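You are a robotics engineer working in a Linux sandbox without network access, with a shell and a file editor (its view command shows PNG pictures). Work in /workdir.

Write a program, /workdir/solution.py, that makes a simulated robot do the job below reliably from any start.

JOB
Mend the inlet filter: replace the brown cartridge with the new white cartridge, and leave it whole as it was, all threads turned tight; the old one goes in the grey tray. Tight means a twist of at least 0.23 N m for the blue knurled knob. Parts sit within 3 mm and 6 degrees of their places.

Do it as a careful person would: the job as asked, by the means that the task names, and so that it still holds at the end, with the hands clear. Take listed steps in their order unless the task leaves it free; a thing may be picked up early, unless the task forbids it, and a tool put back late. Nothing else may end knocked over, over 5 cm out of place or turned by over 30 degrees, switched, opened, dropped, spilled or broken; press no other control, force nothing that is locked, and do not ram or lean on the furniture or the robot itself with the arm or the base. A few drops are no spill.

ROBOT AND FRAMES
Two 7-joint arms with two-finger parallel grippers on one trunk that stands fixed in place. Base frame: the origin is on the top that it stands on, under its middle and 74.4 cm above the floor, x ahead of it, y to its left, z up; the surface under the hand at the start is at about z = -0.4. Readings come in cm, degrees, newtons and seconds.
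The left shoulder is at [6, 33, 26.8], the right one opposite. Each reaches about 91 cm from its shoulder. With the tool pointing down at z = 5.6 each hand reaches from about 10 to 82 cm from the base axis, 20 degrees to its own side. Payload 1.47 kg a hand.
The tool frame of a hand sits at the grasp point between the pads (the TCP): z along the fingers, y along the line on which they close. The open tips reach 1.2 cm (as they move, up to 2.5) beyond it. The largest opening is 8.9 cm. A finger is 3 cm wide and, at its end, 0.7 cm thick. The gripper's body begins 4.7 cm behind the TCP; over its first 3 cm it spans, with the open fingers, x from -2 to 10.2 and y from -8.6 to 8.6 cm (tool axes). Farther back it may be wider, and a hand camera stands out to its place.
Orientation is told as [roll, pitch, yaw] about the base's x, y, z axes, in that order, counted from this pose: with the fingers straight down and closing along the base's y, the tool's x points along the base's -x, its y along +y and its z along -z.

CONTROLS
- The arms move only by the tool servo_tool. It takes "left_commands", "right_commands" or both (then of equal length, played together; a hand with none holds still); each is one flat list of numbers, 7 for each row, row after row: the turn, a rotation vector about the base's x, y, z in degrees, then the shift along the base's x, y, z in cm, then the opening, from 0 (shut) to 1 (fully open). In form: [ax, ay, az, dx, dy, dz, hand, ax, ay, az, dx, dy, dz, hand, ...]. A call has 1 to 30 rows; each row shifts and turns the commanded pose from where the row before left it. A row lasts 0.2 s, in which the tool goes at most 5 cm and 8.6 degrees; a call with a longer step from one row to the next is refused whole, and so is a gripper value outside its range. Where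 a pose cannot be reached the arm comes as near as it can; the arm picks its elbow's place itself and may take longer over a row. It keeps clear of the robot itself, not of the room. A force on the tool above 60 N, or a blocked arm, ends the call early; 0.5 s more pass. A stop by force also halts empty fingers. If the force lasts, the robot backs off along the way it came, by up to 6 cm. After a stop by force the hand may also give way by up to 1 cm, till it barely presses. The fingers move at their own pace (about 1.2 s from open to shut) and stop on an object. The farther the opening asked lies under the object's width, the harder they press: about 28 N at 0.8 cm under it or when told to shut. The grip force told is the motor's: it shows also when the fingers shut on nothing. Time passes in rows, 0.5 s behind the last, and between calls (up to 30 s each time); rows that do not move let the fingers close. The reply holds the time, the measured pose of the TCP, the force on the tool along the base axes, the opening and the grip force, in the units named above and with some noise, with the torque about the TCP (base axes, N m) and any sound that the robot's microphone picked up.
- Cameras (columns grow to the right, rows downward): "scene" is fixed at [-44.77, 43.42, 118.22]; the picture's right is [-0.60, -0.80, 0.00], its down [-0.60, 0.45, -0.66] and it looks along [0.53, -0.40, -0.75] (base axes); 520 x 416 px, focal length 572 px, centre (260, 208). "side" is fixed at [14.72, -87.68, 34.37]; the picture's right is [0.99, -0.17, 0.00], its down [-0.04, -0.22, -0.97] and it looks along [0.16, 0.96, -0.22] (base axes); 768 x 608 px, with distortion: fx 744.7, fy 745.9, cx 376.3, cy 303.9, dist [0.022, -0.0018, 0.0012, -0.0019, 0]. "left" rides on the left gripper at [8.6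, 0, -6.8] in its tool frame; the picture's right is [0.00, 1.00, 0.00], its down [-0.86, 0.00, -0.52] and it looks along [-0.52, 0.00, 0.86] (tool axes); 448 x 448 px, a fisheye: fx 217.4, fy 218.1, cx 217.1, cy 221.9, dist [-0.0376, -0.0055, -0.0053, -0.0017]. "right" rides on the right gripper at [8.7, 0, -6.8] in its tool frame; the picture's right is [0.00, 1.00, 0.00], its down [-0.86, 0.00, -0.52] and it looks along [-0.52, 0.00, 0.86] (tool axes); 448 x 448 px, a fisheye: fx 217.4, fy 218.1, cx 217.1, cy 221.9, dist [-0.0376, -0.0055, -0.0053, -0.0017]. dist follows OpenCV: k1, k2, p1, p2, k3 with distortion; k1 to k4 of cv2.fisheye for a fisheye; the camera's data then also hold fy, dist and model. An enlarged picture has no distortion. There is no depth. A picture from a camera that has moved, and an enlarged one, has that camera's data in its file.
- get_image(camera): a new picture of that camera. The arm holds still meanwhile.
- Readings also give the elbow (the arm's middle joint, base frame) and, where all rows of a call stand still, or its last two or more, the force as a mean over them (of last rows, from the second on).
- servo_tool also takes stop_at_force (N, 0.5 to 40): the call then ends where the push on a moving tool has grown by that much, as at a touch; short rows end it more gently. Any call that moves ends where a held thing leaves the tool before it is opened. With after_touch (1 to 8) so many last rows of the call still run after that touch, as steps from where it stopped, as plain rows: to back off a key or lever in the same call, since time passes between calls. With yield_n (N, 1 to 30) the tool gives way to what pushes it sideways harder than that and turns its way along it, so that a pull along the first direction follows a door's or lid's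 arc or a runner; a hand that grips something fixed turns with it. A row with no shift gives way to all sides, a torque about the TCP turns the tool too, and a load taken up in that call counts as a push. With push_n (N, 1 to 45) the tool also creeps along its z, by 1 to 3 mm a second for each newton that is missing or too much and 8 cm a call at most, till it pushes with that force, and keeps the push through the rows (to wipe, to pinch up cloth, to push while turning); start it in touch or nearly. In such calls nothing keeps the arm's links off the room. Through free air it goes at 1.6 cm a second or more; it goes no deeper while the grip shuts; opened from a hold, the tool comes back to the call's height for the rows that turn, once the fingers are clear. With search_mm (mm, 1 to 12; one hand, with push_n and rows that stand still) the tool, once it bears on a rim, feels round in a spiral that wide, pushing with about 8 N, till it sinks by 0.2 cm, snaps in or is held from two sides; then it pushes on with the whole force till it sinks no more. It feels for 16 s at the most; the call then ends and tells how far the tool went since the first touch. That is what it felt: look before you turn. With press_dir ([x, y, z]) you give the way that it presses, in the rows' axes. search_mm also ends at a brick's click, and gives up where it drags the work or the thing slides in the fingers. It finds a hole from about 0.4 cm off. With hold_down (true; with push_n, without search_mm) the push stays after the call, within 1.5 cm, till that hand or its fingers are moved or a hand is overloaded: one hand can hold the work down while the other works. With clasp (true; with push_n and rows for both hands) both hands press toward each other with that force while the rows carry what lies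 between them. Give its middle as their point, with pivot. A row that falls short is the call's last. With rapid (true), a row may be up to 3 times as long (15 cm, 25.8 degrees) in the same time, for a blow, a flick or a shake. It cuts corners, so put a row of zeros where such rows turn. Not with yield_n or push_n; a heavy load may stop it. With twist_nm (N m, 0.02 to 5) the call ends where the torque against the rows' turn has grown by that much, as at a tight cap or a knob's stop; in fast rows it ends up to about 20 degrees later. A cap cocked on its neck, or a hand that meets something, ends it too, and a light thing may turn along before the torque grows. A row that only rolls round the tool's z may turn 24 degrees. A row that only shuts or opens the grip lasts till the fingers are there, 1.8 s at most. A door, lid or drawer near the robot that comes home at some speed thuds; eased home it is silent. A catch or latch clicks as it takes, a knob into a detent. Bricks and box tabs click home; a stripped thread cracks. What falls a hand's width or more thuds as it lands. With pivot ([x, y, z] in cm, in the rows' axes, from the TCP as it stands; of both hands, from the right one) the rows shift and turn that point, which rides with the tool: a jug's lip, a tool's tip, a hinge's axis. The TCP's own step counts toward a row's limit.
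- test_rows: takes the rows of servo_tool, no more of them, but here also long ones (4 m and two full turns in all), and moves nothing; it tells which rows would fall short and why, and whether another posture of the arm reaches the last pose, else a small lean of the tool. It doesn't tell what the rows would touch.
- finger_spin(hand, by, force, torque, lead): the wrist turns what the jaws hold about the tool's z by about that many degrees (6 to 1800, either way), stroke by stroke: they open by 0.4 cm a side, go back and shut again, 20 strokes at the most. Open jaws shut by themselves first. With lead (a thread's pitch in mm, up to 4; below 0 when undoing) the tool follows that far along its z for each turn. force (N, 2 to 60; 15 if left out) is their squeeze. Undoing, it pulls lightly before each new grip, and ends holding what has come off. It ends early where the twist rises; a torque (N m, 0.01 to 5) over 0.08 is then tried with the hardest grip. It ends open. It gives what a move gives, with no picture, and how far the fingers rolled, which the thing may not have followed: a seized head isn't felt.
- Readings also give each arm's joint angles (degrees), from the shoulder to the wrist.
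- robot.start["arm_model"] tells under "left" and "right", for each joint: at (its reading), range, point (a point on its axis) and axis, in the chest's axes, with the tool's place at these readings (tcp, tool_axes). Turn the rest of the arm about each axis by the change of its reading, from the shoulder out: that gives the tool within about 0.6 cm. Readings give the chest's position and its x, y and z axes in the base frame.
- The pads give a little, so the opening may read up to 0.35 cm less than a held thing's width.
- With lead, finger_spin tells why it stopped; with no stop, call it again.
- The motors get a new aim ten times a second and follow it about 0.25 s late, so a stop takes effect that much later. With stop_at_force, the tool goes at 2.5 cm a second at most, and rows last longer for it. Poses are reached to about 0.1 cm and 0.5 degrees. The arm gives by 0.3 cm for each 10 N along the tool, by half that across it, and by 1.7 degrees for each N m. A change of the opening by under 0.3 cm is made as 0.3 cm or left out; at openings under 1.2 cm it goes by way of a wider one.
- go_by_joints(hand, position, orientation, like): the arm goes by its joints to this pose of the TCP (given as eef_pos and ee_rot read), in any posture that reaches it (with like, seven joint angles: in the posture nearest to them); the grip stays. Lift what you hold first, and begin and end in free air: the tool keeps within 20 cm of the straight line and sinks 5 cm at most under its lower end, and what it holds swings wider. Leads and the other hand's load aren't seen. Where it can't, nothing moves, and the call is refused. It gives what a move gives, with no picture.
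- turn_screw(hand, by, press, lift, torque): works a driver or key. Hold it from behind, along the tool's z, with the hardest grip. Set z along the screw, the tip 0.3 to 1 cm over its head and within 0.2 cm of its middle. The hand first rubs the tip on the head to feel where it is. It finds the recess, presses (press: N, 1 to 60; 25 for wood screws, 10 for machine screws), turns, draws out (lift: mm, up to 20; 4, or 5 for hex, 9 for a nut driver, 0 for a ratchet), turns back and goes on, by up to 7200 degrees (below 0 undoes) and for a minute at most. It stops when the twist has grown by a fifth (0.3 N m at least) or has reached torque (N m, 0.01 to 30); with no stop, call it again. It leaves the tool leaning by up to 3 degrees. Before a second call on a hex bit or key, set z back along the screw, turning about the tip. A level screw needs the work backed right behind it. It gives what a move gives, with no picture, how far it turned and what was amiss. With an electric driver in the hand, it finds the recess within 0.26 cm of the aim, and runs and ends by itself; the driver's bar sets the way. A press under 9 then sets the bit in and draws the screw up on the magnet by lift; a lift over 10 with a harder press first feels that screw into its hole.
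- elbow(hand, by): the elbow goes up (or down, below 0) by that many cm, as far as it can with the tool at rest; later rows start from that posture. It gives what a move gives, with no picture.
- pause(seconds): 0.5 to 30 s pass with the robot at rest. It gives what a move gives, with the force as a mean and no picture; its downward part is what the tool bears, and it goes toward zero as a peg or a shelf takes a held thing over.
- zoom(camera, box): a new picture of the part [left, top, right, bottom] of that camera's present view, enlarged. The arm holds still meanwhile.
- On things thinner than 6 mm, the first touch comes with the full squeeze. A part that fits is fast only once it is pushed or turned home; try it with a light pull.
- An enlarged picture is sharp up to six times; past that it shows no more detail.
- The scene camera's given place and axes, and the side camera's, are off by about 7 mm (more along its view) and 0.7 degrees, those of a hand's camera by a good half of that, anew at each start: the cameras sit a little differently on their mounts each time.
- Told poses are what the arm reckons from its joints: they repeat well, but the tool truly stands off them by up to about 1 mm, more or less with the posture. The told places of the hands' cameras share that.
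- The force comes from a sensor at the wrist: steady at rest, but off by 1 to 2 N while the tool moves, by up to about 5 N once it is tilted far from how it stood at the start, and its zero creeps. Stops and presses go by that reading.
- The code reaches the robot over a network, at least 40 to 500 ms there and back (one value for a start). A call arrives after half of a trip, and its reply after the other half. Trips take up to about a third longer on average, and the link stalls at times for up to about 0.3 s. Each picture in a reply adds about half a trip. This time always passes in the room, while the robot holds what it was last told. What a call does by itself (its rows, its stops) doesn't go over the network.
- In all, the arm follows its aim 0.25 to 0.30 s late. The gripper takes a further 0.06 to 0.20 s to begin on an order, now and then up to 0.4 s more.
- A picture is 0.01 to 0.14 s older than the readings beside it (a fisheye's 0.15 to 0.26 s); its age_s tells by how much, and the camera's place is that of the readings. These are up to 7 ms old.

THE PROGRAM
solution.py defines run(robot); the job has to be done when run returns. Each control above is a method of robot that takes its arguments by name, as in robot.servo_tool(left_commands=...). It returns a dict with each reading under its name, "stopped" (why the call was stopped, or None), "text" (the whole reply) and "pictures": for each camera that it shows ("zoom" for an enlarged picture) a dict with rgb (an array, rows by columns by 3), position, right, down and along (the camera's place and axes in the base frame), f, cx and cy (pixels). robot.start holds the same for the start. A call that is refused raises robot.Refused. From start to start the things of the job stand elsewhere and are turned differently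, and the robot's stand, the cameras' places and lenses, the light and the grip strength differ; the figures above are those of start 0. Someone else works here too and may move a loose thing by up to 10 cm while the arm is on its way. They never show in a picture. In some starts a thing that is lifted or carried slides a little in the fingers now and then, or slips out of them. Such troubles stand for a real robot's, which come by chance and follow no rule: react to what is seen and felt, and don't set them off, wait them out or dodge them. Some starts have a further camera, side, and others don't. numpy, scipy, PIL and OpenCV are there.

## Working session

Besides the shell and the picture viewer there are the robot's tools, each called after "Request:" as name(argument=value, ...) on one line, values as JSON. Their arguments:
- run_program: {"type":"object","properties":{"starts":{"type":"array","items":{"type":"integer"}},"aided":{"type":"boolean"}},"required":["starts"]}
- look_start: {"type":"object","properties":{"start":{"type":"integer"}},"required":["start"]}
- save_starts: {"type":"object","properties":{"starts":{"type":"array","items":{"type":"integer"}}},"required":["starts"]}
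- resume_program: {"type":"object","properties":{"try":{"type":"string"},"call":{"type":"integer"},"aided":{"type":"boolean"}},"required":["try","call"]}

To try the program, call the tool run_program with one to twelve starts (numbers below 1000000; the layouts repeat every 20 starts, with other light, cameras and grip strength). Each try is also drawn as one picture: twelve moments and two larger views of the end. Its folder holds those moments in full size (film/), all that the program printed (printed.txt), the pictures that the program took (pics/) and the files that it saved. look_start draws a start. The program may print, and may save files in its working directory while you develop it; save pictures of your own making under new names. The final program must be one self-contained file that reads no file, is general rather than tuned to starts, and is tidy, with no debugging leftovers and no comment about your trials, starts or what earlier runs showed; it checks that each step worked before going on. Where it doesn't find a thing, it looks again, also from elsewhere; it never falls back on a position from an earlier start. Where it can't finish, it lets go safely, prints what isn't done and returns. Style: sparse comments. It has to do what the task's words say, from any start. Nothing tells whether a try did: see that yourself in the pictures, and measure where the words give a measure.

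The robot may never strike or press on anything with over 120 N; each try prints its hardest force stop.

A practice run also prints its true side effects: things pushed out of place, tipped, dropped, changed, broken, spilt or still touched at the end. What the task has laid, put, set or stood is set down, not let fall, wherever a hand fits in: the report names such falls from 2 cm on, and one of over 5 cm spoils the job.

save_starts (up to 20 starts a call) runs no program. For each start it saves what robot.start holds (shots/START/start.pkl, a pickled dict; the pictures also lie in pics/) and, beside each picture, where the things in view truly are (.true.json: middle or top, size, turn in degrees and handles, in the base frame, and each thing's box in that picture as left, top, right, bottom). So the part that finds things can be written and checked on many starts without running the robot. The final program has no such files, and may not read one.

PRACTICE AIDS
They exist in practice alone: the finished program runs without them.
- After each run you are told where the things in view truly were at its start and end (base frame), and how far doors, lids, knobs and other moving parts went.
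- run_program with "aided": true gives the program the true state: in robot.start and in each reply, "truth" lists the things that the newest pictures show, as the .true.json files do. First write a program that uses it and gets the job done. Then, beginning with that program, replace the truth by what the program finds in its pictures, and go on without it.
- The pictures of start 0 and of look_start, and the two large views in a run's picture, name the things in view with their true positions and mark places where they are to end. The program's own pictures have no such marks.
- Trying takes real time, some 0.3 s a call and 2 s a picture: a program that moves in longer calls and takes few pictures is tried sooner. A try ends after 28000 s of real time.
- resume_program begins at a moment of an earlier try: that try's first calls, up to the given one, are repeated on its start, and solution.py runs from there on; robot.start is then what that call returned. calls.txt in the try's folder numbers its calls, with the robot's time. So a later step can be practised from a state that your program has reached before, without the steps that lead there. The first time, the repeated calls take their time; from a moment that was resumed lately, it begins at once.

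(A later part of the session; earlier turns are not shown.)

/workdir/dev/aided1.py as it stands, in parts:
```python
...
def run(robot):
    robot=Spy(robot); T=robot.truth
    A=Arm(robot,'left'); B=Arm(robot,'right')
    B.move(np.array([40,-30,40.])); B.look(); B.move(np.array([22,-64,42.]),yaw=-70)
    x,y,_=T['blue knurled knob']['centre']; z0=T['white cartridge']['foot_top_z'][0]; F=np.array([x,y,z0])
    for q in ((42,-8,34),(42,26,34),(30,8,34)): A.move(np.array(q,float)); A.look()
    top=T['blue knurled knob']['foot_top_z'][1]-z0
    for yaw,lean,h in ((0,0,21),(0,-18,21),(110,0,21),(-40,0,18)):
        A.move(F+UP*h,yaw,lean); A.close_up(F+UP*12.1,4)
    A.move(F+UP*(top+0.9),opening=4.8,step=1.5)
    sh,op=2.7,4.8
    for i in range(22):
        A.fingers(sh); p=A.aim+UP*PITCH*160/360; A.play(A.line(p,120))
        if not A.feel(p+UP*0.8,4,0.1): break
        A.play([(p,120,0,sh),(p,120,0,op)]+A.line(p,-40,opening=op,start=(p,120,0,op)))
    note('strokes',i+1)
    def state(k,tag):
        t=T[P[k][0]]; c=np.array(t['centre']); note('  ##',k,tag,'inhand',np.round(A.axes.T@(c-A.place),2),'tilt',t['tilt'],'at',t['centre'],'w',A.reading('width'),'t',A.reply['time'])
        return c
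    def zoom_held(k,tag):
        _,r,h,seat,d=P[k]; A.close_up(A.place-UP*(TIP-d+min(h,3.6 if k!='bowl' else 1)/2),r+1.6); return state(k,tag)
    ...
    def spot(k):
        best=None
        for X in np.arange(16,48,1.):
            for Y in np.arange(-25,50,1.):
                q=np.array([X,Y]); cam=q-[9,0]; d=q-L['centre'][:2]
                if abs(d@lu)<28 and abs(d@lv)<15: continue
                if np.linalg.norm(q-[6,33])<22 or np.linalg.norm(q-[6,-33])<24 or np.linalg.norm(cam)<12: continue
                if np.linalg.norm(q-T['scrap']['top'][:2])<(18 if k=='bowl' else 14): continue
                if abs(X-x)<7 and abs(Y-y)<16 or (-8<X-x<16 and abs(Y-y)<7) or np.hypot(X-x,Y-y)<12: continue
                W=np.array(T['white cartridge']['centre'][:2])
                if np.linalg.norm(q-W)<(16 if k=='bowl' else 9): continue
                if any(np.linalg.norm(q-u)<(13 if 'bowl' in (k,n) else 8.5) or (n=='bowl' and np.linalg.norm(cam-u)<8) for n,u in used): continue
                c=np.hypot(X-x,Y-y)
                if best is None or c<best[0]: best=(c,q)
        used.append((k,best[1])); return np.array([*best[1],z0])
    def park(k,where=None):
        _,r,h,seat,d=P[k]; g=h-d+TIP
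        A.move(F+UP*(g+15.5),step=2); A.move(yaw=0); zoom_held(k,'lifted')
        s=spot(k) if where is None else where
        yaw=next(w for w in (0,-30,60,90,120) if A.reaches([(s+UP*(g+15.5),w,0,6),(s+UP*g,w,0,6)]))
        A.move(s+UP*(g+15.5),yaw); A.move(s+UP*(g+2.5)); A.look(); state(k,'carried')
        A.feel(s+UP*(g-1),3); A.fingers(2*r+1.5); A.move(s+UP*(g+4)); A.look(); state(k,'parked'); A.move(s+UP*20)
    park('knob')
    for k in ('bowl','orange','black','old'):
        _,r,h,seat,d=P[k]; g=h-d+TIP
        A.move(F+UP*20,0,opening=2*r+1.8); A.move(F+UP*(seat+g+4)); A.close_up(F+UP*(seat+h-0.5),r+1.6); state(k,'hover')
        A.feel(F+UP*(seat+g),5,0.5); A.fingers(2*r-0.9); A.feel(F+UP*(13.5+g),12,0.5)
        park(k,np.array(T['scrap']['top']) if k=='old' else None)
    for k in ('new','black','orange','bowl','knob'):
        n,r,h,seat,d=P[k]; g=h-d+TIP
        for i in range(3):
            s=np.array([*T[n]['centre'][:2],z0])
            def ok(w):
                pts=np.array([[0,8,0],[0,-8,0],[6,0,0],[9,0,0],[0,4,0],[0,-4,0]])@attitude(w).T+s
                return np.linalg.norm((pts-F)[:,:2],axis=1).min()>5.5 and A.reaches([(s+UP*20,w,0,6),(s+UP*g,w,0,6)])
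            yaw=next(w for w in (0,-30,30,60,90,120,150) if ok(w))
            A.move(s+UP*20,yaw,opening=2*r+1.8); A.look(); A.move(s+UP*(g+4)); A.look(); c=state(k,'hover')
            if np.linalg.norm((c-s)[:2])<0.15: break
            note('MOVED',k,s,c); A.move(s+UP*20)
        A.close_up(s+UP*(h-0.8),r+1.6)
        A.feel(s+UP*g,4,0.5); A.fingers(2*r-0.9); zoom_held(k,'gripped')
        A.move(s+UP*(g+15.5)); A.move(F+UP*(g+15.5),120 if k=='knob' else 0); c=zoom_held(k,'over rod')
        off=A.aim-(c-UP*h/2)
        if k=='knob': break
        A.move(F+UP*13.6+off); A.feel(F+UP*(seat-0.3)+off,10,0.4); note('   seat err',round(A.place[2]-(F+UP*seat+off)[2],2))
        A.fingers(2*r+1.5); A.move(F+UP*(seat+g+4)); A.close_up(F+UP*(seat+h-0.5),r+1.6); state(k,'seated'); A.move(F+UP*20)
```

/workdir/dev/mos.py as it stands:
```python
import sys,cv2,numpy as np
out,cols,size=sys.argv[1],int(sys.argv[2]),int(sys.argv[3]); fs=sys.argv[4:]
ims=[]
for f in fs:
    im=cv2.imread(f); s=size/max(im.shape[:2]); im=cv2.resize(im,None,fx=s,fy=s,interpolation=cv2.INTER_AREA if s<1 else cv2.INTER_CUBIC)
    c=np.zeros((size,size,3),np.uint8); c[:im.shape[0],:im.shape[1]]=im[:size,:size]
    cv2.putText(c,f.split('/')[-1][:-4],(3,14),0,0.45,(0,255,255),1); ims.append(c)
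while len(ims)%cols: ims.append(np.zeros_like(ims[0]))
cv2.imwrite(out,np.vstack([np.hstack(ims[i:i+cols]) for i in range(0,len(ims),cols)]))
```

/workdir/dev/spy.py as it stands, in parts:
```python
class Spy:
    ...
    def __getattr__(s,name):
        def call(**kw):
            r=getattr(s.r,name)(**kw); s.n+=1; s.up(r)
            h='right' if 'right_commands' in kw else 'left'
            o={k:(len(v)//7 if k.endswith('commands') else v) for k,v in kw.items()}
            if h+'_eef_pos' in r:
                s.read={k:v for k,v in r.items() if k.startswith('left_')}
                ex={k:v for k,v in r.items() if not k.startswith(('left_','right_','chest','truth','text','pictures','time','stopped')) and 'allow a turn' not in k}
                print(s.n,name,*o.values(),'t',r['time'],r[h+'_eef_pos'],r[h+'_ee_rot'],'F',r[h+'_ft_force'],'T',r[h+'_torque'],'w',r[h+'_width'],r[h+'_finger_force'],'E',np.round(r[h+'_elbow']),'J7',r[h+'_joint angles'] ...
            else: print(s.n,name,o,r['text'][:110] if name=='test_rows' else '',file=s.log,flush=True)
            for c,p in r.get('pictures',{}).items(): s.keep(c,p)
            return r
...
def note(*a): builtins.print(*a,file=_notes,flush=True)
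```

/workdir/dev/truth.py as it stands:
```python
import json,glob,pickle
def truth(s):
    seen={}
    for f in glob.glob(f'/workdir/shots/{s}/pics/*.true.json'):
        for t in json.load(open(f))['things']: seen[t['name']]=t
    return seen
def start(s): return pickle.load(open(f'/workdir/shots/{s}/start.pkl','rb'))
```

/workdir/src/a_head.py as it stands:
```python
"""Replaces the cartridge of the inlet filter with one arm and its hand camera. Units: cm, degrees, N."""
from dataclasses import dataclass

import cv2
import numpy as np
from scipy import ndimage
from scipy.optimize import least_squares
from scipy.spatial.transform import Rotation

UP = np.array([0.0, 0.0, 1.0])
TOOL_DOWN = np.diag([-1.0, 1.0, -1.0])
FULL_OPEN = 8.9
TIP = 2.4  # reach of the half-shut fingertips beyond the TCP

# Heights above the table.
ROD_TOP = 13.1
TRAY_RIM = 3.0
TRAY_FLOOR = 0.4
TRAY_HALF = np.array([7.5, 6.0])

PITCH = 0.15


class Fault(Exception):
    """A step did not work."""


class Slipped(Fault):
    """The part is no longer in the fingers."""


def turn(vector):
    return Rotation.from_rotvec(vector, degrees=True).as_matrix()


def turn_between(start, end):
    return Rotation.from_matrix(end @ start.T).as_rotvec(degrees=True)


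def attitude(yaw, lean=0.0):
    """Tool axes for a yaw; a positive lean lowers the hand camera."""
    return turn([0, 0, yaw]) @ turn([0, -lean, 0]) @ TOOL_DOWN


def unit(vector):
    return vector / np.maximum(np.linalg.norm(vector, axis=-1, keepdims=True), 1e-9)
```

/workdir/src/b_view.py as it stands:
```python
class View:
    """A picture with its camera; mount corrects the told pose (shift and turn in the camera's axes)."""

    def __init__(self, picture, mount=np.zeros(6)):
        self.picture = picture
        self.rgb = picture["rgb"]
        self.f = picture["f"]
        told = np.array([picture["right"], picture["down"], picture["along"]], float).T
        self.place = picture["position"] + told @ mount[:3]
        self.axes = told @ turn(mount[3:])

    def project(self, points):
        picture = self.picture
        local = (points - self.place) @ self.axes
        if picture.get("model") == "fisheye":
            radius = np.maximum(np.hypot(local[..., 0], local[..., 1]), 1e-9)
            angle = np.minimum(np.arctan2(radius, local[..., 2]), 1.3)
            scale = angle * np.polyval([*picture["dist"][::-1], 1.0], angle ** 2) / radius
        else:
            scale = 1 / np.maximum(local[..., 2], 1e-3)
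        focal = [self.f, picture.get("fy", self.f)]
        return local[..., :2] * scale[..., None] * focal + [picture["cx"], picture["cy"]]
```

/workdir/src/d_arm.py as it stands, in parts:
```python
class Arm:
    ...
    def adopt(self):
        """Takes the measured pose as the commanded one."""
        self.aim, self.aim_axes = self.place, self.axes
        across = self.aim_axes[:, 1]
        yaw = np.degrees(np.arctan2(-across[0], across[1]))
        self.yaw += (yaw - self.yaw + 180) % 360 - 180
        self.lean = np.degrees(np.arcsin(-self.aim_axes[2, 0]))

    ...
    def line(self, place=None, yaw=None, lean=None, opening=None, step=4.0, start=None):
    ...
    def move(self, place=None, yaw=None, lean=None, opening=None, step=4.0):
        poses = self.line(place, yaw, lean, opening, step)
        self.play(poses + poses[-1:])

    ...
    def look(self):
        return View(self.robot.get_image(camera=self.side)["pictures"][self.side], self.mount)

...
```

```bash
cd /workdir; python3 - <<'E'
import sys; sys.path.insert(0,'/workdir/dev')
from truth import *
import numpy as np
for s in range(20):
    d=start(s); print(s,*[np.round(d[h+'_joint angles']).astype(int) for h in ('left','right')],d['left_ee_rot'][2],d['right_ee_rot'][2])
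s=open('dev/aided1.py').read()
s=s.replace("""    B.move(np.array([40,-30,40.])); B.look(); B.move(np.array([22,-64,42.]),yaw=-70)
""","""    for H in (A,B): H.move(np.array([*H.aim[:2],41.]))
    B.reply=robot.go_by_joints(hand='right',position=[20,-66,42],orientation=[0,0,-150],like=[-67,-20,0,110,0,90,-90])
    A.reply=robot.go_by_joints(hand='left',position=[34,16,40],orientation=[0,0,60],like=[30,-25,0,115,0,90,-90]); A.adopt(); note(A.reply['left_joint angles'],A.reply['right_joint angles'])
""")
s=s.replace("for q in ((42,-8,34),(42,26,34),(30,8,34)): A.move(np.array(q,float)); A.look()","for q in ((40,30,34,30),(42,-12,34,0),(27,0,34,0)): A.move(np.array(q[:3],float),q[3]); A.look()")
s=s.replace("((0,0,21),(0,-18,21),(110,0,21),(-40,0,18))","((90,0,21),(90,-18,21),(190,0,21),(10,0,18))")
s=s.replace("160/360","180/360").replace("120,0,","190,0,").replace("A.line(p,120)","A.line(p,190)").replace("p,-40,","p,10,")
s=s.replace("A.move(yaw=0)","A.move(yaw=90)").replace("(0,-30,60,90,120)","(90,120,60,150,30)").replace("A.move(F+UP*20,0,","A.move(F+UP*20,90,").replace("(0,-30,30,60,90,120,150)","(90,120,60,150,30,180,0)").replace("120 if k=='knob' else 0","190 if k=='knob' else 90")
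s=s.replace("cam=q-[9,0]","cam=q-[0,9]").replace("(-8<X-x<16 and abs(Y-y)<7)","(-8<Y-y<17 and abs(X-x)<8)").replace("np.hypot(X-x,Y-y)<12","np.hypot(X-x,Y-y)<13")
open('dev/aided1.py','w').write(s)
E
cat src/a_head.py src/b_view.py src/d_arm.py dev/spy.py dev/aided1.py > solution.py
```

```text
0 [  49  -15  -10  108   -3   87 -141] [  63  -26  -24  112  -10   92 -139] 0.0 0.1
1 [  50  -17  -12  116   -4   81 -141] [  63  -37  -35  123  -20   88 -146] 0.2 0.0
2 [  64  -39  -24  115  -15  101 -138] [  57  -22  -19  115   -7   86 -140] 0.0 -0.1
3 [  50  -46  -29  131  -21   91 -151] [  39   -7    2  111    0   77 -139] 0.0 0.0
4 [  50  -31  -16  123   -8   87 -143] [  49  -16  -10  120   -3   75 -141] -0.1 0.0
5 [  67  -53  -34  123  -27  103 -142] [  38   -6    4  110    0   77 -138] -0.1 -0.1
6 [  64  -47  -24  121  -18  103 -137] [  41  -16    6  104    2   92 -133] 0.1 0.1
7 [  49  -39  -26  120  -16   96 -154] [  38   -1    6   88    0   93 -136] 0.1 0.0
8 [  64  -47  -35  128  -25   93 -144] [   5   11   27   85   -5   85 -149] -0.1 0.0
9 [  51  -30  -16  125   -8   84 -143] [  62  -30  -24  125  -12   83 -138] 0.0 0.0
10 [  52  -20  -14  113   -5   86 -141] [  61  -32  -24  122  -12   87 -139] 0.0 0.0
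11 [  48  -33  -15  122   -8   90 -145] [  40  -12   -2  106    0   86 -141] 0.0 0.0
12 [  71  -38  -28  116  -17   98 -135] [  59  -23  -20  110   -8   92 -140] 0.0 0.0
13 [-56 -32  18 123   9  88 139] [  41    1    6   93    0   85 -133] 0.0 -0.1
14 [  50  -15  -12  101   -3   94 -142] [  58  -26  -20  116   -9   88 -140] 0.0 -0.1
15 [  40  -35  -22  130  -13   83 -157] [  50  -17  -12  116   -4   80 -141] 0.0 0.0
16 [-53 -13  29 113   6  78 154] [  47   10    5   78   -1   92 -128] 0.2 0.0
17 [  12   14   27   85   -6   82 -142] [  60  -39  -23  122  -14   94 -139] 0.0 0.0
18 [  45  -28  -23  125  -11   81 -154] [  58  -20  -19  108   -6   91 -140] -0.1 0.0
19 [  49  -13  -10  109   -2   84 -140] [  72  -54  -46  124  -36   98 -145] 0.0 0.0
```

Request:
run_program(starts=[16], aided=true)

```text
start 16: the program ran to its end; ended at 383 s after 222 calls; force stops 0; side effects: wf knob is still touched; picture: runs/014_start16/film.png
truly, at the start (base frame, cm): white cartridge middle [29.7, 17.2, 1.1], turned -24.0 degrees; black carbon ring middle [21.9, 25.3, 7.6], turned -91.0 degrees; orange softener ring middle [21.9, 25.3, 9.6], turned -91.0 degrees; clear filter bowl middle [21.9, 25.3, 6.7], turned -91.0 degrees; blue knurled knob middle [21.9, 25.3, 12.6], turned -127.0 degrees; brown cartridge middle [21.9, 25.3, 4.6], turned -91.0 degrees; scrap top [23.2, -6.7, -0.3], turned -91.0 degrees; leaflet middle [61.5, 38.1, 12.6], turned -96.0 degrees; grey tray middle [23.2, -6.7, 0.8], turned -91.0 degrees
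truly, at the end (base frame, cm): white cartridge middle [21.9, 25.3, 4.6], turned -23.0 degrees; black carbon ring middle [22.0, 25.3, 7.6], turned -92.0 degrees; orange softener ring middle [22.0, 25.3, 9.6], turned -92.0 degrees; clear filter bowl middle [22.0, 25.3, 6.7], turned -91.0 degrees; blue knurled knob middle [21.9, 25.4, 15.7], turned 25.0 degrees; brown cartridge middle [23.1, -6.7, 1.5], turned -91.0 degrees; scrap top [23.2, -6.7, -0.3], turned -91.0 degrees; grey tray middle [23.2, -6.7, 0.8], turned -91.0 degrees; leaflet middle [61.5, 38.1, 12.6], turned -96.0 degrees
```

```bash
cd /workdir; cat runs/014_start16/notes.log | cut -c1-110; tail -2 runs/014_start16/calls.log
```

```text
[30.6, -26.9, 0.5, 114.2, 0.2, 92.8, -88.8] [-60.9, -20.4, -4.5, 105.6, -1.6, 94.7, -95.2]
strokes 9
  ## knob lifted inhand [-0.19  0.05  1.82] tilt 0 at [21.8, 25.5, 15.7] w 3.56 t 129.3
  ## knob carried inhand [-0.19  0.07  1.8 ] tilt 0 at [34.8, 25.3, 2.7] w 3.56 t 133.9
  ## knob parked inhand [-0.14  0.04  5.8 ] tilt 0 at [34.9, 25.2, 0.2] w 5.04 t 140.7
  ## bowl hover inhand [ 0.08 -0.14  8.68] tilt 0 at [21.9, 25.3, 6.7] w 7.45 t 146.2
  ## bowl lifted inhand [-0.03  0.04  4.66] tilt 0 at [21.8, 25.4, 19.5] w 5.68 t 159.0
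  ## bowl carried inhand [0.03 0.01 4.66] tilt 0 at [29.9, 37.0, 6.5] w 5.68 t 163.5
  ## bowl parked inhand [ 0.05 -0.03  8.7 ] tilt 0 at [29.9, 37.0, 3.9] w 7.2 t 170.6
  ## orange hover inhand [ 0.04 -0.08  5.78] tilt 0 at [21.9, 25.3, 9.6] w 5.99 t 175.6
  ## orange lifted inhand [-0.01  0.06  1.9 ] tilt 0 at [21.7, 25.4, 15.5] w 4.2 t 186.0
  ## orange carried inhand [-0.06  0.09  1.9 ] tilt 0 at [21.8, 9.1, 2.5] w 4.2 t 190.8
  ## orange parked inhand [-0.03  0.08  5.85] tilt 0 at [21.8, 9.1, 0.1] w 5.68 t 197.6
  ## black hover inhand [ 0.05 -0.05  5.52] tilt 0 at [21.9, 25.3, 7.6] w 5.99 t 203.4
  ## black lifted inhand [-0.05 -0.02  1.54] tilt 0 at [21.8, 25.4, 15.9] w 4.2 t 214.4
  ## black carried inhand [-0.07  0.01  1.6 ] tilt 0 at [38.9, 17.1, 2.9] w 4.2 t 219.2
  ## black parked inhand [-0.07  0.05  5.49] tilt 0 at [38.9, 17.1, 0.5] w 5.68 t 226.1
  ## old hover inhand [ 0.08 -0.13  7.31] tilt 0 at [21.9, 25.3, 4.6] w 5.99 t 231.9
  ## old lifted inhand [0.05 0.01 3.32] tilt 0 at [21.8, 25.3, 16.7] w 4.2 t 245.0
  ## old carried inhand [-0.06  0.02  3.38] tilt 0 at [23.1, -6.6, 4.0] w 4.2 t 250.5
  ## old parked inhand [ 0.01 -0.02  7.31] tilt 0 at [23.1, -6.7, 1.5] w 5.71 t 257.5
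  ## new hover inhand [ 0.03 -0.19  7.31] tilt 0 at [29.7, 17.2, 1.1] w 5.99 t 264.6
  ## new gripped inhand [-0.08  0.    3.34] tilt 0 at [29.6, 17.2, 1.1] w 4.17 t 270.3
  ## new over rod inhand [-0.08 -0.01  3.32] tilt 0 at [21.8, 25.3, 16.6] w 4.17 t 274.3
   seat err -0.0
  ## new seated inhand [-0.06 -0.09  7.29] tilt 0 at [21.9, 25.3, 4.6] w 5.63 t 286.1
  ## black hover inhand [ 0.   -0.13  5.52] tilt 0 at [38.9, 17.1, 0.5] w 5.96 t 292.7
  ## black gripped inhand [-0.01 -0.01  1.52] tilt 0 at [38.8, 17.1, 0.5] w 4.2 t 298.2
  ## black over rod inhand [0.08 0.03 1.55] tilt 0 at [21.8, 25.2, 15.9] w 4.2 t 302.6
   seat err -0.04
  ## black seated inhand [-0.07 -0.27  5.47] tilt 0 at [22.0, 25.3, 7.6] w 5.68 t 312.2
  ## orange hover inhand [-0.   -0.14  5.84] tilt 0 at [21.8, 9.1, 0.1] w 5.99 t 318.9
  ## orange gripped inhand [-0.03 -0.01  1.81] tilt 0 at [21.7, 9.1, 0.1] w 4.2 t 324.4
  ## orange over rod inhand [-0.02  0.06  1.72] tilt 0 at [21.7, 25.3, 15.7] w 4.2 t 328.8
   seat err 0.05
  ## orange seated inhand [-0.05 -0.26  5.77] tilt 0 at [22.0, 25.3, 9.6] w 5.68 t 337.3
  ## bowl hover inhand [-0.05 -0.17  8.65] tilt 0 at [29.9, 37.0, 3.9] w 7.48 t 343.2
  ## bowl gripped inhand [-0.03  0.06  4.71] tilt 0 at [29.7, 37.0, 3.9] w 5.68 t 348.7
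  ## bowl over rod inhand [-0.01 -0.04  4.71] tilt 0 at [21.8, 25.3, 19.4] w 5.68 t 352.9
   seat err -0.03
  ## bowl seated inhand [-0.06 -0.27  8.61] tilt 0 at [22.0, 25.3, 6.7] w 7.2 t 364.9
  ## knob hover inhand [ 0.05 -0.07  5.66] tilt 0 at [34.9, 25.2, 0.2] w 5.4 t 371.2
  ## knob gripped inhand [ 0.04 -0.04  1.71] tilt 0 at [34.9, 25.2, 0.2] w 3.56 t 376.7
  ## knob over rod inhand [ 0.06 -0.05  1.7 ] tilt 0 at [21.9, 25.4, 15.7] w 3.56 t 382.1
221 servo_tool 11 t 382.1 [21.86, 25.34, 17.4] [0.0, -0.2, -170.3] F [0.6, 0.2, 0.0] T [-0.05, 0.1, 0.0] w 3.56 27.8 E [-13.  50.  42.] J7 47.9  
222 zoom {'camera': 'left', 'box': [156, 214, 278, 336]} 
```

Request:
run_program(starts=[1,2,3,4,6,9,12,13,15,17], aided=true)

```text
start 1: the program ran to its end; ended at 364 s after 234 calls; force stops 0; side effects: wf knob is still touched; picture: runs/015_start1/film.png
truly, at the start (base frame, cm): white cartridge middle [7.3, -7.4, 1.3], turned -131.0 degrees; black carbon ring middle [19.2, 5.8, 7.8], turned -84.0 degrees; orange softener ring middle [19.2, 5.8, 9.8], turned -84.0 degrees; clear filter bowl middle [19.2, 5.8, 6.9], turned -84.0 degrees; blue knurled knob middle [19.2, 5.8, 12.5], turned -84.0 degrees; brown cartridge middle [19.2, 5.8, 4.8], turned -84.0 degrees; scrap top [31.5, -17.0, -0.1], turned 159.0 degrees; leaflet middle [58.2, -1.3, 12.8], turned -84.0 degrees; grey tray middle [31.5, -17.0, 1.0], turned 159.0 degrees
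truly, at the end (base frame, cm): white cartridge middle [19.3, 5.7, 4.8], turned -135.0 degrees; black carbon ring middle [19.3, 5.7, 7.8], turned -81.0 degrees; orange softener ring middle [19.3, 5.7, 9.8], turned -81.0 degrees; clear filter bowl middle [19.2, 5.7, 6.9], turned -79.0 degrees; blue knurled knob middle [19.1, 5.7, 15.9], turned -79.0 degrees; brown cartridge middle [31.5, -17.1, 1.7], turned -83.0 degrees; scrap top [31.5, -17.0, -0.1], turned 159.0 degrees; grey tray middle [31.5, -17.0, 1.0], turned 159.0 degrees; leaflet middle [58.2, -1.3, 12.8], turned -84.0 degrees

start 2: the program ran to its end; ended at 312 s after 223 calls; force stops 0; side effects: wf knob is still touched; picture: runs/015_start2/film.png
truly, at the start (base frame, cm): white cartridge middle [13.5, -2.9, 1.3], turned 114.0 degrees; black carbon ring middle [15.5, 14.6, 7.8], turned -87.0 degrees; orange softener ring middle [15.5, 14.6, 9.9], turned -87.0 degrees; clear filter bowl middle [15.5, 14.6, 7.0], turned -87.0 degrees; blue knurled knob middle [15.5, 14.6, 12.8], turned -149.0 degrees; brown cartridge middle [15.5, 14.6, 4.8], turned -87.0 degrees; scrap top [19.4, -17.3, -0.1], turned -87.0 degrees; leaflet middle [41.0, 24.6, 12.8], turned -106.0 degrees; grey tray middle [19.4, -17.3, 1.0], turned -87.0 degrees
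truly, at the end (base frame, cm): white cartridge middle [15.6, 14.5, 4.8], turned 113.0 degrees; black carbon ring middle [15.4, 14.6, 7.8], turned -86.0 degrees; orange softener ring middle [15.5, 14.5, 9.9], turned -86.0 degrees; clear filter bowl middle [15.6, 14.6, 7.0], turned -86.0 degrees; blue knurled knob middle [15.4, 14.6, 15.9], turned 30.0 degrees; brown cartridge middle [19.4, -17.3, 1.7], turned -56.0 degrees; scrap top [19.4, -17.3, -0.1], turned -87.0 degrees; leaflet middle [41.0, 24.6, 12.8], turned -106.0 degrees; grey tray middle [19.4, -17.3, 1.0], turned -87.0 degrees

start 3: the program crashed; ended at 303 s after 206 calls; force stops 0; side effects: none; picture: runs/015_start3/film.png
truly, at the start (base frame, cm): white cartridge middle [36.5, 10.7, 1.6], turned -46.0 degrees; black carbon ring middle [19.2, 14.9, 8.1], turned -85.0 degrees; orange softener ring middle [19.2, 14.9, 10.2], turned -85.0 degrees; clear filter bowl middle [19.2, 14.9, 7.3], turned -85.0 degrees; blue knurled knob middle [19.2, 14.9, 13.0], turned 34.0 degrees; brown cartridge middle [19.2, 14.9, 5.1], turned -85.0 degrees; scrap top [24.3, -16.7, 0.2], turned -85.0 degrees; leaflet middle [57.7, 6.0, 13.1], turned -82.0 degrees; grey tray middle [24.3, -16.7, 1.3], turned -85.0 degrees
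truly, at the end (base frame, cm): white cartridge middle [19.3, 15.0, 5.1], turned -46.0 degrees; black carbon ring middle [19.2, 14.9, 8.1], turned -83.0 degrees; orange softener ring middle [19.2, 14.9, 10.2], turned -80.0 degrees; clear filter bowl middle [16.8, 25.9, 6.0], turned -96.0 degrees; blue knurled knob middle [28.0, 4.9, 0.7], turned -64.0 degrees; brown cartridge middle [24.4, -16.7, 2.0], turned -82.0 degrees; scrap top [24.3, -16.7, 0.2], turned -85.0 degrees; leaflet middle [57.7, 6.0, 13.1], turned -82.0 degrees
Traceback (most recent call last):
  File "solution.py", line 278, in run
    A.move(s+UP*(g+15.5)); A.move(F+UP*(g+15.5),190 if k=='knob' else 90); c=zoom_held(k,'over rod')
    ~~~~~~^^^^^^^^^^^^^^^
  File "solution.py", line 147, in move
    self.play(poses + poses[-1:])
    ~~~~~~~~~^^^^^^^^^^^^^^^^^^^^
  File "solution.py", line 129, in play
    raise Slipped("the part left the fingers")
<run_path>.Slipped: the part left the fingers

start 4: the program crashed; ended at 250 s after 150 calls; force stops 0; side effects: wf old is still touched; picture: runs/015_start4/film.png
truly, at the start (base frame, cm): white cartridge middle [33.9, 11.6, 0.9], turned 82.0 degrees; black carbon ring middle [19.8, 10.2, 7.4], turned -95.0 degrees; orange softener ring middle [19.8, 10.2, 9.4], turned -95.0 degrees; clear filter bowl middle [19.8, 10.2, 6.5], turned -95.0 degrees; blue knurled knob middle [19.8, 10.2, 12.1], turned -95.0 degrees; brown cartridge middle [19.8, 10.2, 4.4], turned -95.0 degrees; scrap top [19.0, -21.8, -0.5], turned -95.0 degrees; leaflet middle [53.1, -0.6, 12.3], turned -91.0 degrees; grey tray middle [19.0, -21.8, 0.6], turned -95.0 degrees
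truly, at the end (base frame, cm): white cartridge middle [33.9, 11.6, 0.9], turned 82.0 degrees; black carbon ring middle [38.1, 3.1, 0.3], turned -95.0 degrees; orange softener ring middle [20.1, -5.9, -0.1], turned -95.0 degrees; clear filter bowl middle [28.0, 27.0, 3.7], turned -95.0 degrees; blue knurled knob middle [29.0, 0.9, 0.0], turned -13.0 degrees; brown cartridge middle [19.8, 10.3, 16.5], turned -95.0 degrees; scrap top [19.0, -21.8, -0.5], turned -95.0 degrees; leaflet middle [53.1, -0.6, 12.3], turned -91.0 degrees; grey tray middle [19.0, -21.8, 0.6], turned -95.0 degrees
Traceback (most recent call last):
  File "solution.py", line 264, in run
    park(k,np.array(T['scrap']['top']) if k=='old' else None)
    ~~~~^^^^^^^^^^^^^^^^^^^^^^^^^^^^^^^^^^^^^^^^^^^^^^^^^^^^^
  File "solution.py", line 256, in park
    yaw=next(w for w in (90,120,60,150,30) if A.reaches([(s+UP*(g+15.5),w,0,6),(s+UP*g,w,0,6)]))
StopIteration

start 6: the program ran to its end; ended at 343 s after 234 calls; force stops 0; side effects: wf knob is still touched; picture: runs/015_start6/film.png
truly, at the start (base frame, cm): white cartridge middle [11.1, 16.8, 1.7], turned -143.0 degrees; black carbon ring middle [23.8, 12.1, 8.2], turned -89.0 degrees; orange softener ring middle [23.8, 12.1, 10.2], turned -89.0 degrees; clear filter bowl middle [23.8, 12.1, 7.3], turned -89.0 degrees; blue knurled knob middle [23.8, 12.1, 12.9], turned -89.0 degrees; brown cartridge middle [23.8, 12.1, 5.2], turned -89.0 degrees; scrap top [26.3, -19.9, 0.3], turned -89.0 degrees; leaflet middle [53.9, 8.9, 13.1], turned -75.0 degrees; grey tray middle [26.3, -19.9, 1.4], turned -89.0 degrees
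truly, at the end (base frame, cm): white cartridge middle [23.8, 12.1, 5.2], turned -143.0 degrees; black carbon ring middle [23.8, 12.0, 8.2], turned -89.0 degrees; orange softener ring middle [23.8, 12.0, 10.2], turned -89.0 degrees; clear filter bowl middle [23.9, 12.1, 7.3], turned -89.0 degrees; blue knurled knob middle [23.6, 12.0, 16.3], turned -93.0 degrees; brown cartridge middle [26.1, -20.0, 2.1], turned -89.0 degrees; scrap top [26.3, -20.0, 0.3], turned -89.0 degrees; leaflet middle [53.9, 8.9, 13.1], turned -75.0 degrees; grey tray middle [26.3, -20.0, 1.4], turned -89.0 degrees

start 9: the program ran to its end; ended at 417 s after 230 calls; force stops 0; side effects: wf knob is still touched; picture: runs/015_start9/film.png
truly, at the start (base frame, cm): white cartridge middle [23.8, -1.5, 1.5], turned 64.0 degrees; black carbon ring middle [22.3, 13.4, 8.0], turned -90.0 degrees; orange softener ring middle [22.3, 13.4, 10.0], turned -90.0 degrees; clear filter bowl middle [22.3, 13.4, 7.1], turned -90.0 degrees; blue knurled knob middle [22.3, 13.4, 12.8], turned -132.0 degrees; brown cartridge middle [22.3, 13.4, 5.0], turned -90.0 degrees; scrap top [24.4, -18.6, 0.1], turned -90.0 degrees; leaflet middle [46.8, 1.2, 12.9], turned -75.0 degrees; grey tray middle [24.4, -18.6, 1.2], turned -90.0 degrees
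truly, at the end (base frame, cm): white cartridge middle [22.4, 13.4, 5.0], turned 64.0 degrees; black carbon ring middle [22.3, 13.4, 8.0], turned -90.0 degrees; orange softener ring middle [22.4, 13.4, 10.0], turned -90.0 degrees; clear filter bowl middle [22.4, 13.4, 7.1], turned -85.0 degrees; blue knurled knob middle [22.1, 13.3, 16.0], turned 51.0 degrees; brown cartridge middle [24.4, -18.7, 1.9], turned -90.0 degrees; scrap top [24.4, -18.6, 0.1], turned -90.0 degrees; leaflet middle [46.8, 1.2, 12.9], turned -75.0 degrees; grey tray middle [24.4, -18.6, 1.2], turned -90.0 degrees

start 12: the program ran to its end; ended at 336 s after 230 calls; force stops 0; side effects: wf knob is still touched; picture: runs/015_start12/film.png
truly, at the start (base frame, cm): white cartridge middle [14.9, 12.5, 0.9], turned 42.0 degrees; black carbon ring middle [21.9, 4.7, 7.4], turned -95.0 degrees; clear filter bowl middle [21.9, 4.7, 6.5], turned -95.0 degrees; blue knurled knob middle [21.9, 4.7, 12.2], turned -139.0 degrees; brown cartridge middle [21.9, 4.7, 4.4], turned -95.0 degrees; scrap top [21.7, -16.9, -0.5], turned 155.0 degrees; grey tray middle [21.7, -16.9, 0.6], turned 155.0 degrees; leaflet middle [62.1, -0.9, 12.3], turned -94.0 degrees
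truly, at the end (base frame, cm): white cartridge middle [21.9, 4.7, 4.4], turned 42.0 degrees; black carbon ring middle [22.0, 4.7, 7.4], turned -104.0 degrees; orange softener ring middle [21.9, 4.8, 9.4], turned -108.0 degrees; clear filter bowl middle [22.0, 4.7, 6.5], turned -95.0 degrees; blue knurled knob middle [21.8, 4.7, 15.5], turned 53.0 degrees; brown cartridge middle [21.6, -16.8, 1.3], turned -95.0 degrees; scrap top [21.7, -16.9, -0.5], turned 155.0 degrees; grey tray middle [21.7, -16.9, 0.6], turned 155.0 degrees; leaflet middle [62.1, -0.9, 12.3], turned -94.0 degrees

start 13: the program ran to its end; ended at 353 s after 230 calls; force stops 0; side effects: wf knob is still touched; picture: runs/015_start13/film.png
truly, at the start (base frame, cm): white cartridge middle [25.3, 25.9, 1.6], turned -79.0 degrees; black carbon ring middle [19.6, 16.1, 8.1], turned -84.0 degrees; orange softener ring middle [19.6, 16.1, 10.1], turned -84.0 degrees; clear filter bowl middle [19.6, 16.1, 7.2], turned -84.0 degrees; blue knurled knob middle [19.6, 16.1, 12.8], turned 96.0 degrees; brown cartridge middle [19.6, 16.1, 5.1], turned -84.0 degrees; scrap top [34.8, 2.0, 0.2], turned -49.0 degrees; grey tray middle [34.8, 2.0, 1.3], turned -49.0 degrees; leaflet middle [55.7, 24.0, 13.0], turned -88.0 degrees; white vinegar jug middle [57.7, 76.7, 12.3], turned -77.0 degrees
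truly, at the end (base frame, cm): white cartridge middle [19.6, 16.1, 5.1], turned -77.0 degrees; black carbon ring middle [19.6, 16.2, 8.1], turned -85.0 degrees; orange softener ring middle [19.5, 16.1, 10.1], turned -77.0 degrees; clear filter bowl middle [19.6, 16.1, 7.2], turned -83.0 degrees; blue knurled knob middle [19.6, 16.0, 16.2], turned -120.0 degrees; brown cartridge middle [34.7, 2.0, 2.0], turned -79.0 degrees; scrap top [34.8, 2.0, 0.2], turned -49.0 degrees; grey tray middle [34.8, 2.0, 1.3], turned -49.0 degrees; leaflet middle [55.7, 24.0, 13.0], turned -88.0 degrees

start 15: the program ran to its end; ended at 349 s after 234 calls; force stops 0; side effects: wf knob is still touched; picture: runs/015_start15/film.png
truly, at the start (base frame, cm): white cartridge middle [11.9, 2.0, 1.3], turned -21.0 degrees; black carbon ring middle [24.2, 11.7, 7.8], turned -92.0 degrees; orange softener ring middle [24.2, 11.7, 9.8], turned -92.0 degrees; clear filter bowl middle [24.2, 11.7, 6.9], turned -92.0 degrees; blue knurled knob middle [24.2, 11.7, 12.5], turned -92.0 degrees; brown cartridge middle [24.2, 11.7, 4.8], turned -92.0 degrees; scrap top [33.8, -8.1, -0.1], turned 8.0 degrees; grey tray middle [33.8, -8.1, 1.0], turned 8.0 degrees; leaflet middle [59.0, 2.9, 12.7], turned -84.0 degrees
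truly, at the end (base frame, cm): white cartridge middle [24.2, 11.6, 4.8], turned -21.0 degrees; black carbon ring middle [24.3, 11.7, 7.8], turned -92.0 degrees; orange softener ring middle [24.2, 11.6, 9.8], turned -93.0 degrees; clear filter bowl middle [24.3, 11.7, 6.9], turned -93.0 degrees; blue knurled knob middle [24.0, 11.5, 16.0], turned -122.0 degrees; brown cartridge middle [33.8, -8.1, 1.7], turned -93.0 degrees; scrap top [33.8, -8.1, -0.1], turned 8.0 degrees; grey tray middle [33.8, -8.1, 1.0], turned 8.0 degrees; leaflet middle [59.0, 2.9, 12.7], turned -84.0 degrees

start 17: the program crashed; ended at 274 s after 181 calls; force stops 0; side effects: none; picture: runs/015_start17/film.png
truly, at the start (base frame, cm): white cartridge middle [34.0, -21.6, 1.3], turned 88.0 degrees; black carbon ring middle [24.8, 5.9, 7.8], turned -92.0 degrees; orange softener ring middle [24.8, 5.9, 9.9], turned -92.0 degrees; clear filter bowl middle [24.8, 5.9, 7.0], turned -92.0 degrees; blue knurled knob middle [24.8, 5.9, 12.6], turned 20.0 degrees; brown cartridge middle [24.8, 5.9, 4.8], turned -92.0 degrees; scrap top [22.7, -17.7, -0.1], turned -82.0 degrees; leaflet middle [56.4, -4.0, 12.8], turned -76.0 degrees; grey tray middle [22.7, -17.7, 1.0], turned -82.0 degrees
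truly, at the end (base frame, cm): white cartridge middle [24.8, 5.8, 4.8], turned 88.0 degrees; black carbon ring middle [18.5, 29.5, 0.7], turned -92.0 degrees; orange softener ring middle [15.9, -4.1, 0.4], turned -92.0 degrees; clear filter bowl middle [36.9, 1.0, 4.2], turned -92.0 degrees; blue knurled knob middle [32.9, 16.0, 0.4], turned -75.0 degrees; brown cartridge middle [22.6, -17.8, 1.7], turned -92.0 degrees; scrap top [22.7, -17.7, -0.1], turned -82.0 degrees; leaflet middle [56.4, -4.0, 12.8], turned -76.0 degrees; grey tray middle [22.7, -17.7, 1.0], turned -82.0 degrees
Traceback (most recent call last):
  File "solution.py", line 272, in run
    yaw=next(w for w in (90,120,60,150,30,180,0) if ok(w))
StopIteration
```

```bash
cd /workdir; python3 - <<'E'
import glob,re,numpy as np
nom={'knob':1.8,'bowl':4.65,'orange':1.75,'black':1.5,'old':3.3,'new':3.3}
for d in sorted(glob.glob('runs/015_*')):
    print(d)
    for l in open(d+'/notes.log'):
        m=re.match(r'  ## (\w+) (lifted|carried|gripped|over rod) inhand \[(.*?)\] tilt (\d+)',l)
        if m:
            v=np.array(m[3].split(),float)-[0,0,nom[m[1]]]
            if np.abs(v).max()>0.25 or int(m[4])>1: print('   ',m[1],m[2],np.round(v,2),m[4])
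        elif 'MOVED' in l or ('seat err' in l and abs(float(l.split()[-1]))>0.12): print(l.rstrip())
E
tail -4 runs/015_start3/calls.log; tail -5 runs/015_start4/calls.log | cut -c1-170; tail -6 runs/015_start17/calls.log| cut -c1-170; python3 dev/mos.py dev/m.png 2 600 $(ls runs/015_start3/film/* | tail -1) $(ls runs/015_start17/film/* | tail -1)
```

```text
runs/015_start1
runs/015_start12
   seat err 1.9
runs/015_start13
   seat err 4.34
   seat err 2.1
runs/015_start15
runs/015_start17
MOVED black [25.9 22.9 -0.5] [19.7 28.5  0.7]
runs/015_start2
runs/015_start3
   seat err 4.41
   seat err 1.9
runs/015_start4
runs/015_start6
runs/015_start9
203 servo_tool 8 4 t 299.2 [28.2, 25.0, 9.07] [-0.1, 0.0, 90.0] F [-0.1, -0.1, 0.0] T [0.02, -0.01, 0.01] w 7.53 0.2 E [-6. 38. 54.] J7 -68.2  
204 servo_tool 3 t 301.1 [28.19, 25.0, 9.08] [-0.1, 0.0, 90.0] F [-0.2, 0.2, 0.0] T [-0.02, -0.04, 0.01] w 5.69 27.4 E [-6. 38. 54.] J7 -68.2  
205 zoom {'camera': 'left', 'box': [132, 208, 304, 380]} 
206 servo_tool 5 t 302.6 [28.1, 24.97, 24.61] [-0.2, 0.0, 90.0] F [0.3, 0.1, -0.4] T [-0.02, 0.04, 0.0] w 4.84 0.3 E [-12.  40.  49.] J7 -68.7 stopped in row 5 (left hand): the held thing left the tool; the commanded p 
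146 test_rows {'left_commands': 3} left hand would fall short: row 1, 2, 3 (row 1: the arm would meet the other arm; short by 7.1 cm and 0.0 degr
147 test_rows {'left_commands': 3} left hand would fall short: row 1, 2, 3 (row 1: the arm would meet the other arm; short by 3.1 cm and 3.0 degr
148 test_rows {'left_commands': 3} left hand would fall short: row 1, 2, 3 (row 1: the arm would meet the other arm; short by 9.0 cm and 8.0 degr
149 test_rows {'left_commands': 3} left hand would fall short: row 1, 2, 3 (row 1: the arm would meet the other arm; short by 3.9 cm and 7.0 degr
150 test_rows {'left_commands': 3} left hand would fall short: row 1, 2, 3 (row 1: the arm would meet the other arm; short by 7.7 cm and 15.0 deg
176 test_rows {'left_commands': 3} left hand would fall short: row 2, 3 (row 2: joint 2, 4 at its end (1 is at the shoulder); short by 9.1 cm and
177 test_rows {'left_commands': 3} left hand would fall short: row 1, 2, 3 (row 1: the arm would meet the robot's body; short by 2.0 cm and 6.0 d
178 test_rows {'left_commands': 3} left hand would fall short: row 2, 3 (row 2: the arm would meet the robot's body; short by 11.6 cm and 0.0 deg
179 test_rows {'left_commands': 3} left hand would fall short: row 2, 3 (row 2: joint 2, 4 at its end (1 is at the shoulder); short by 8.8 cm and
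180 test_rows {'left_commands': 3} left hand would fall short: row 2, 3 (row 2: the arm would meet the robot's body; short by 11.8 cm and 0.0 deg
181 test_rows {'left_commands': 3} left hand would fall short: row 1, 2, 3 (row 1: the arm would meet the robot's body; short by 1.5 cm and 13.0 
```

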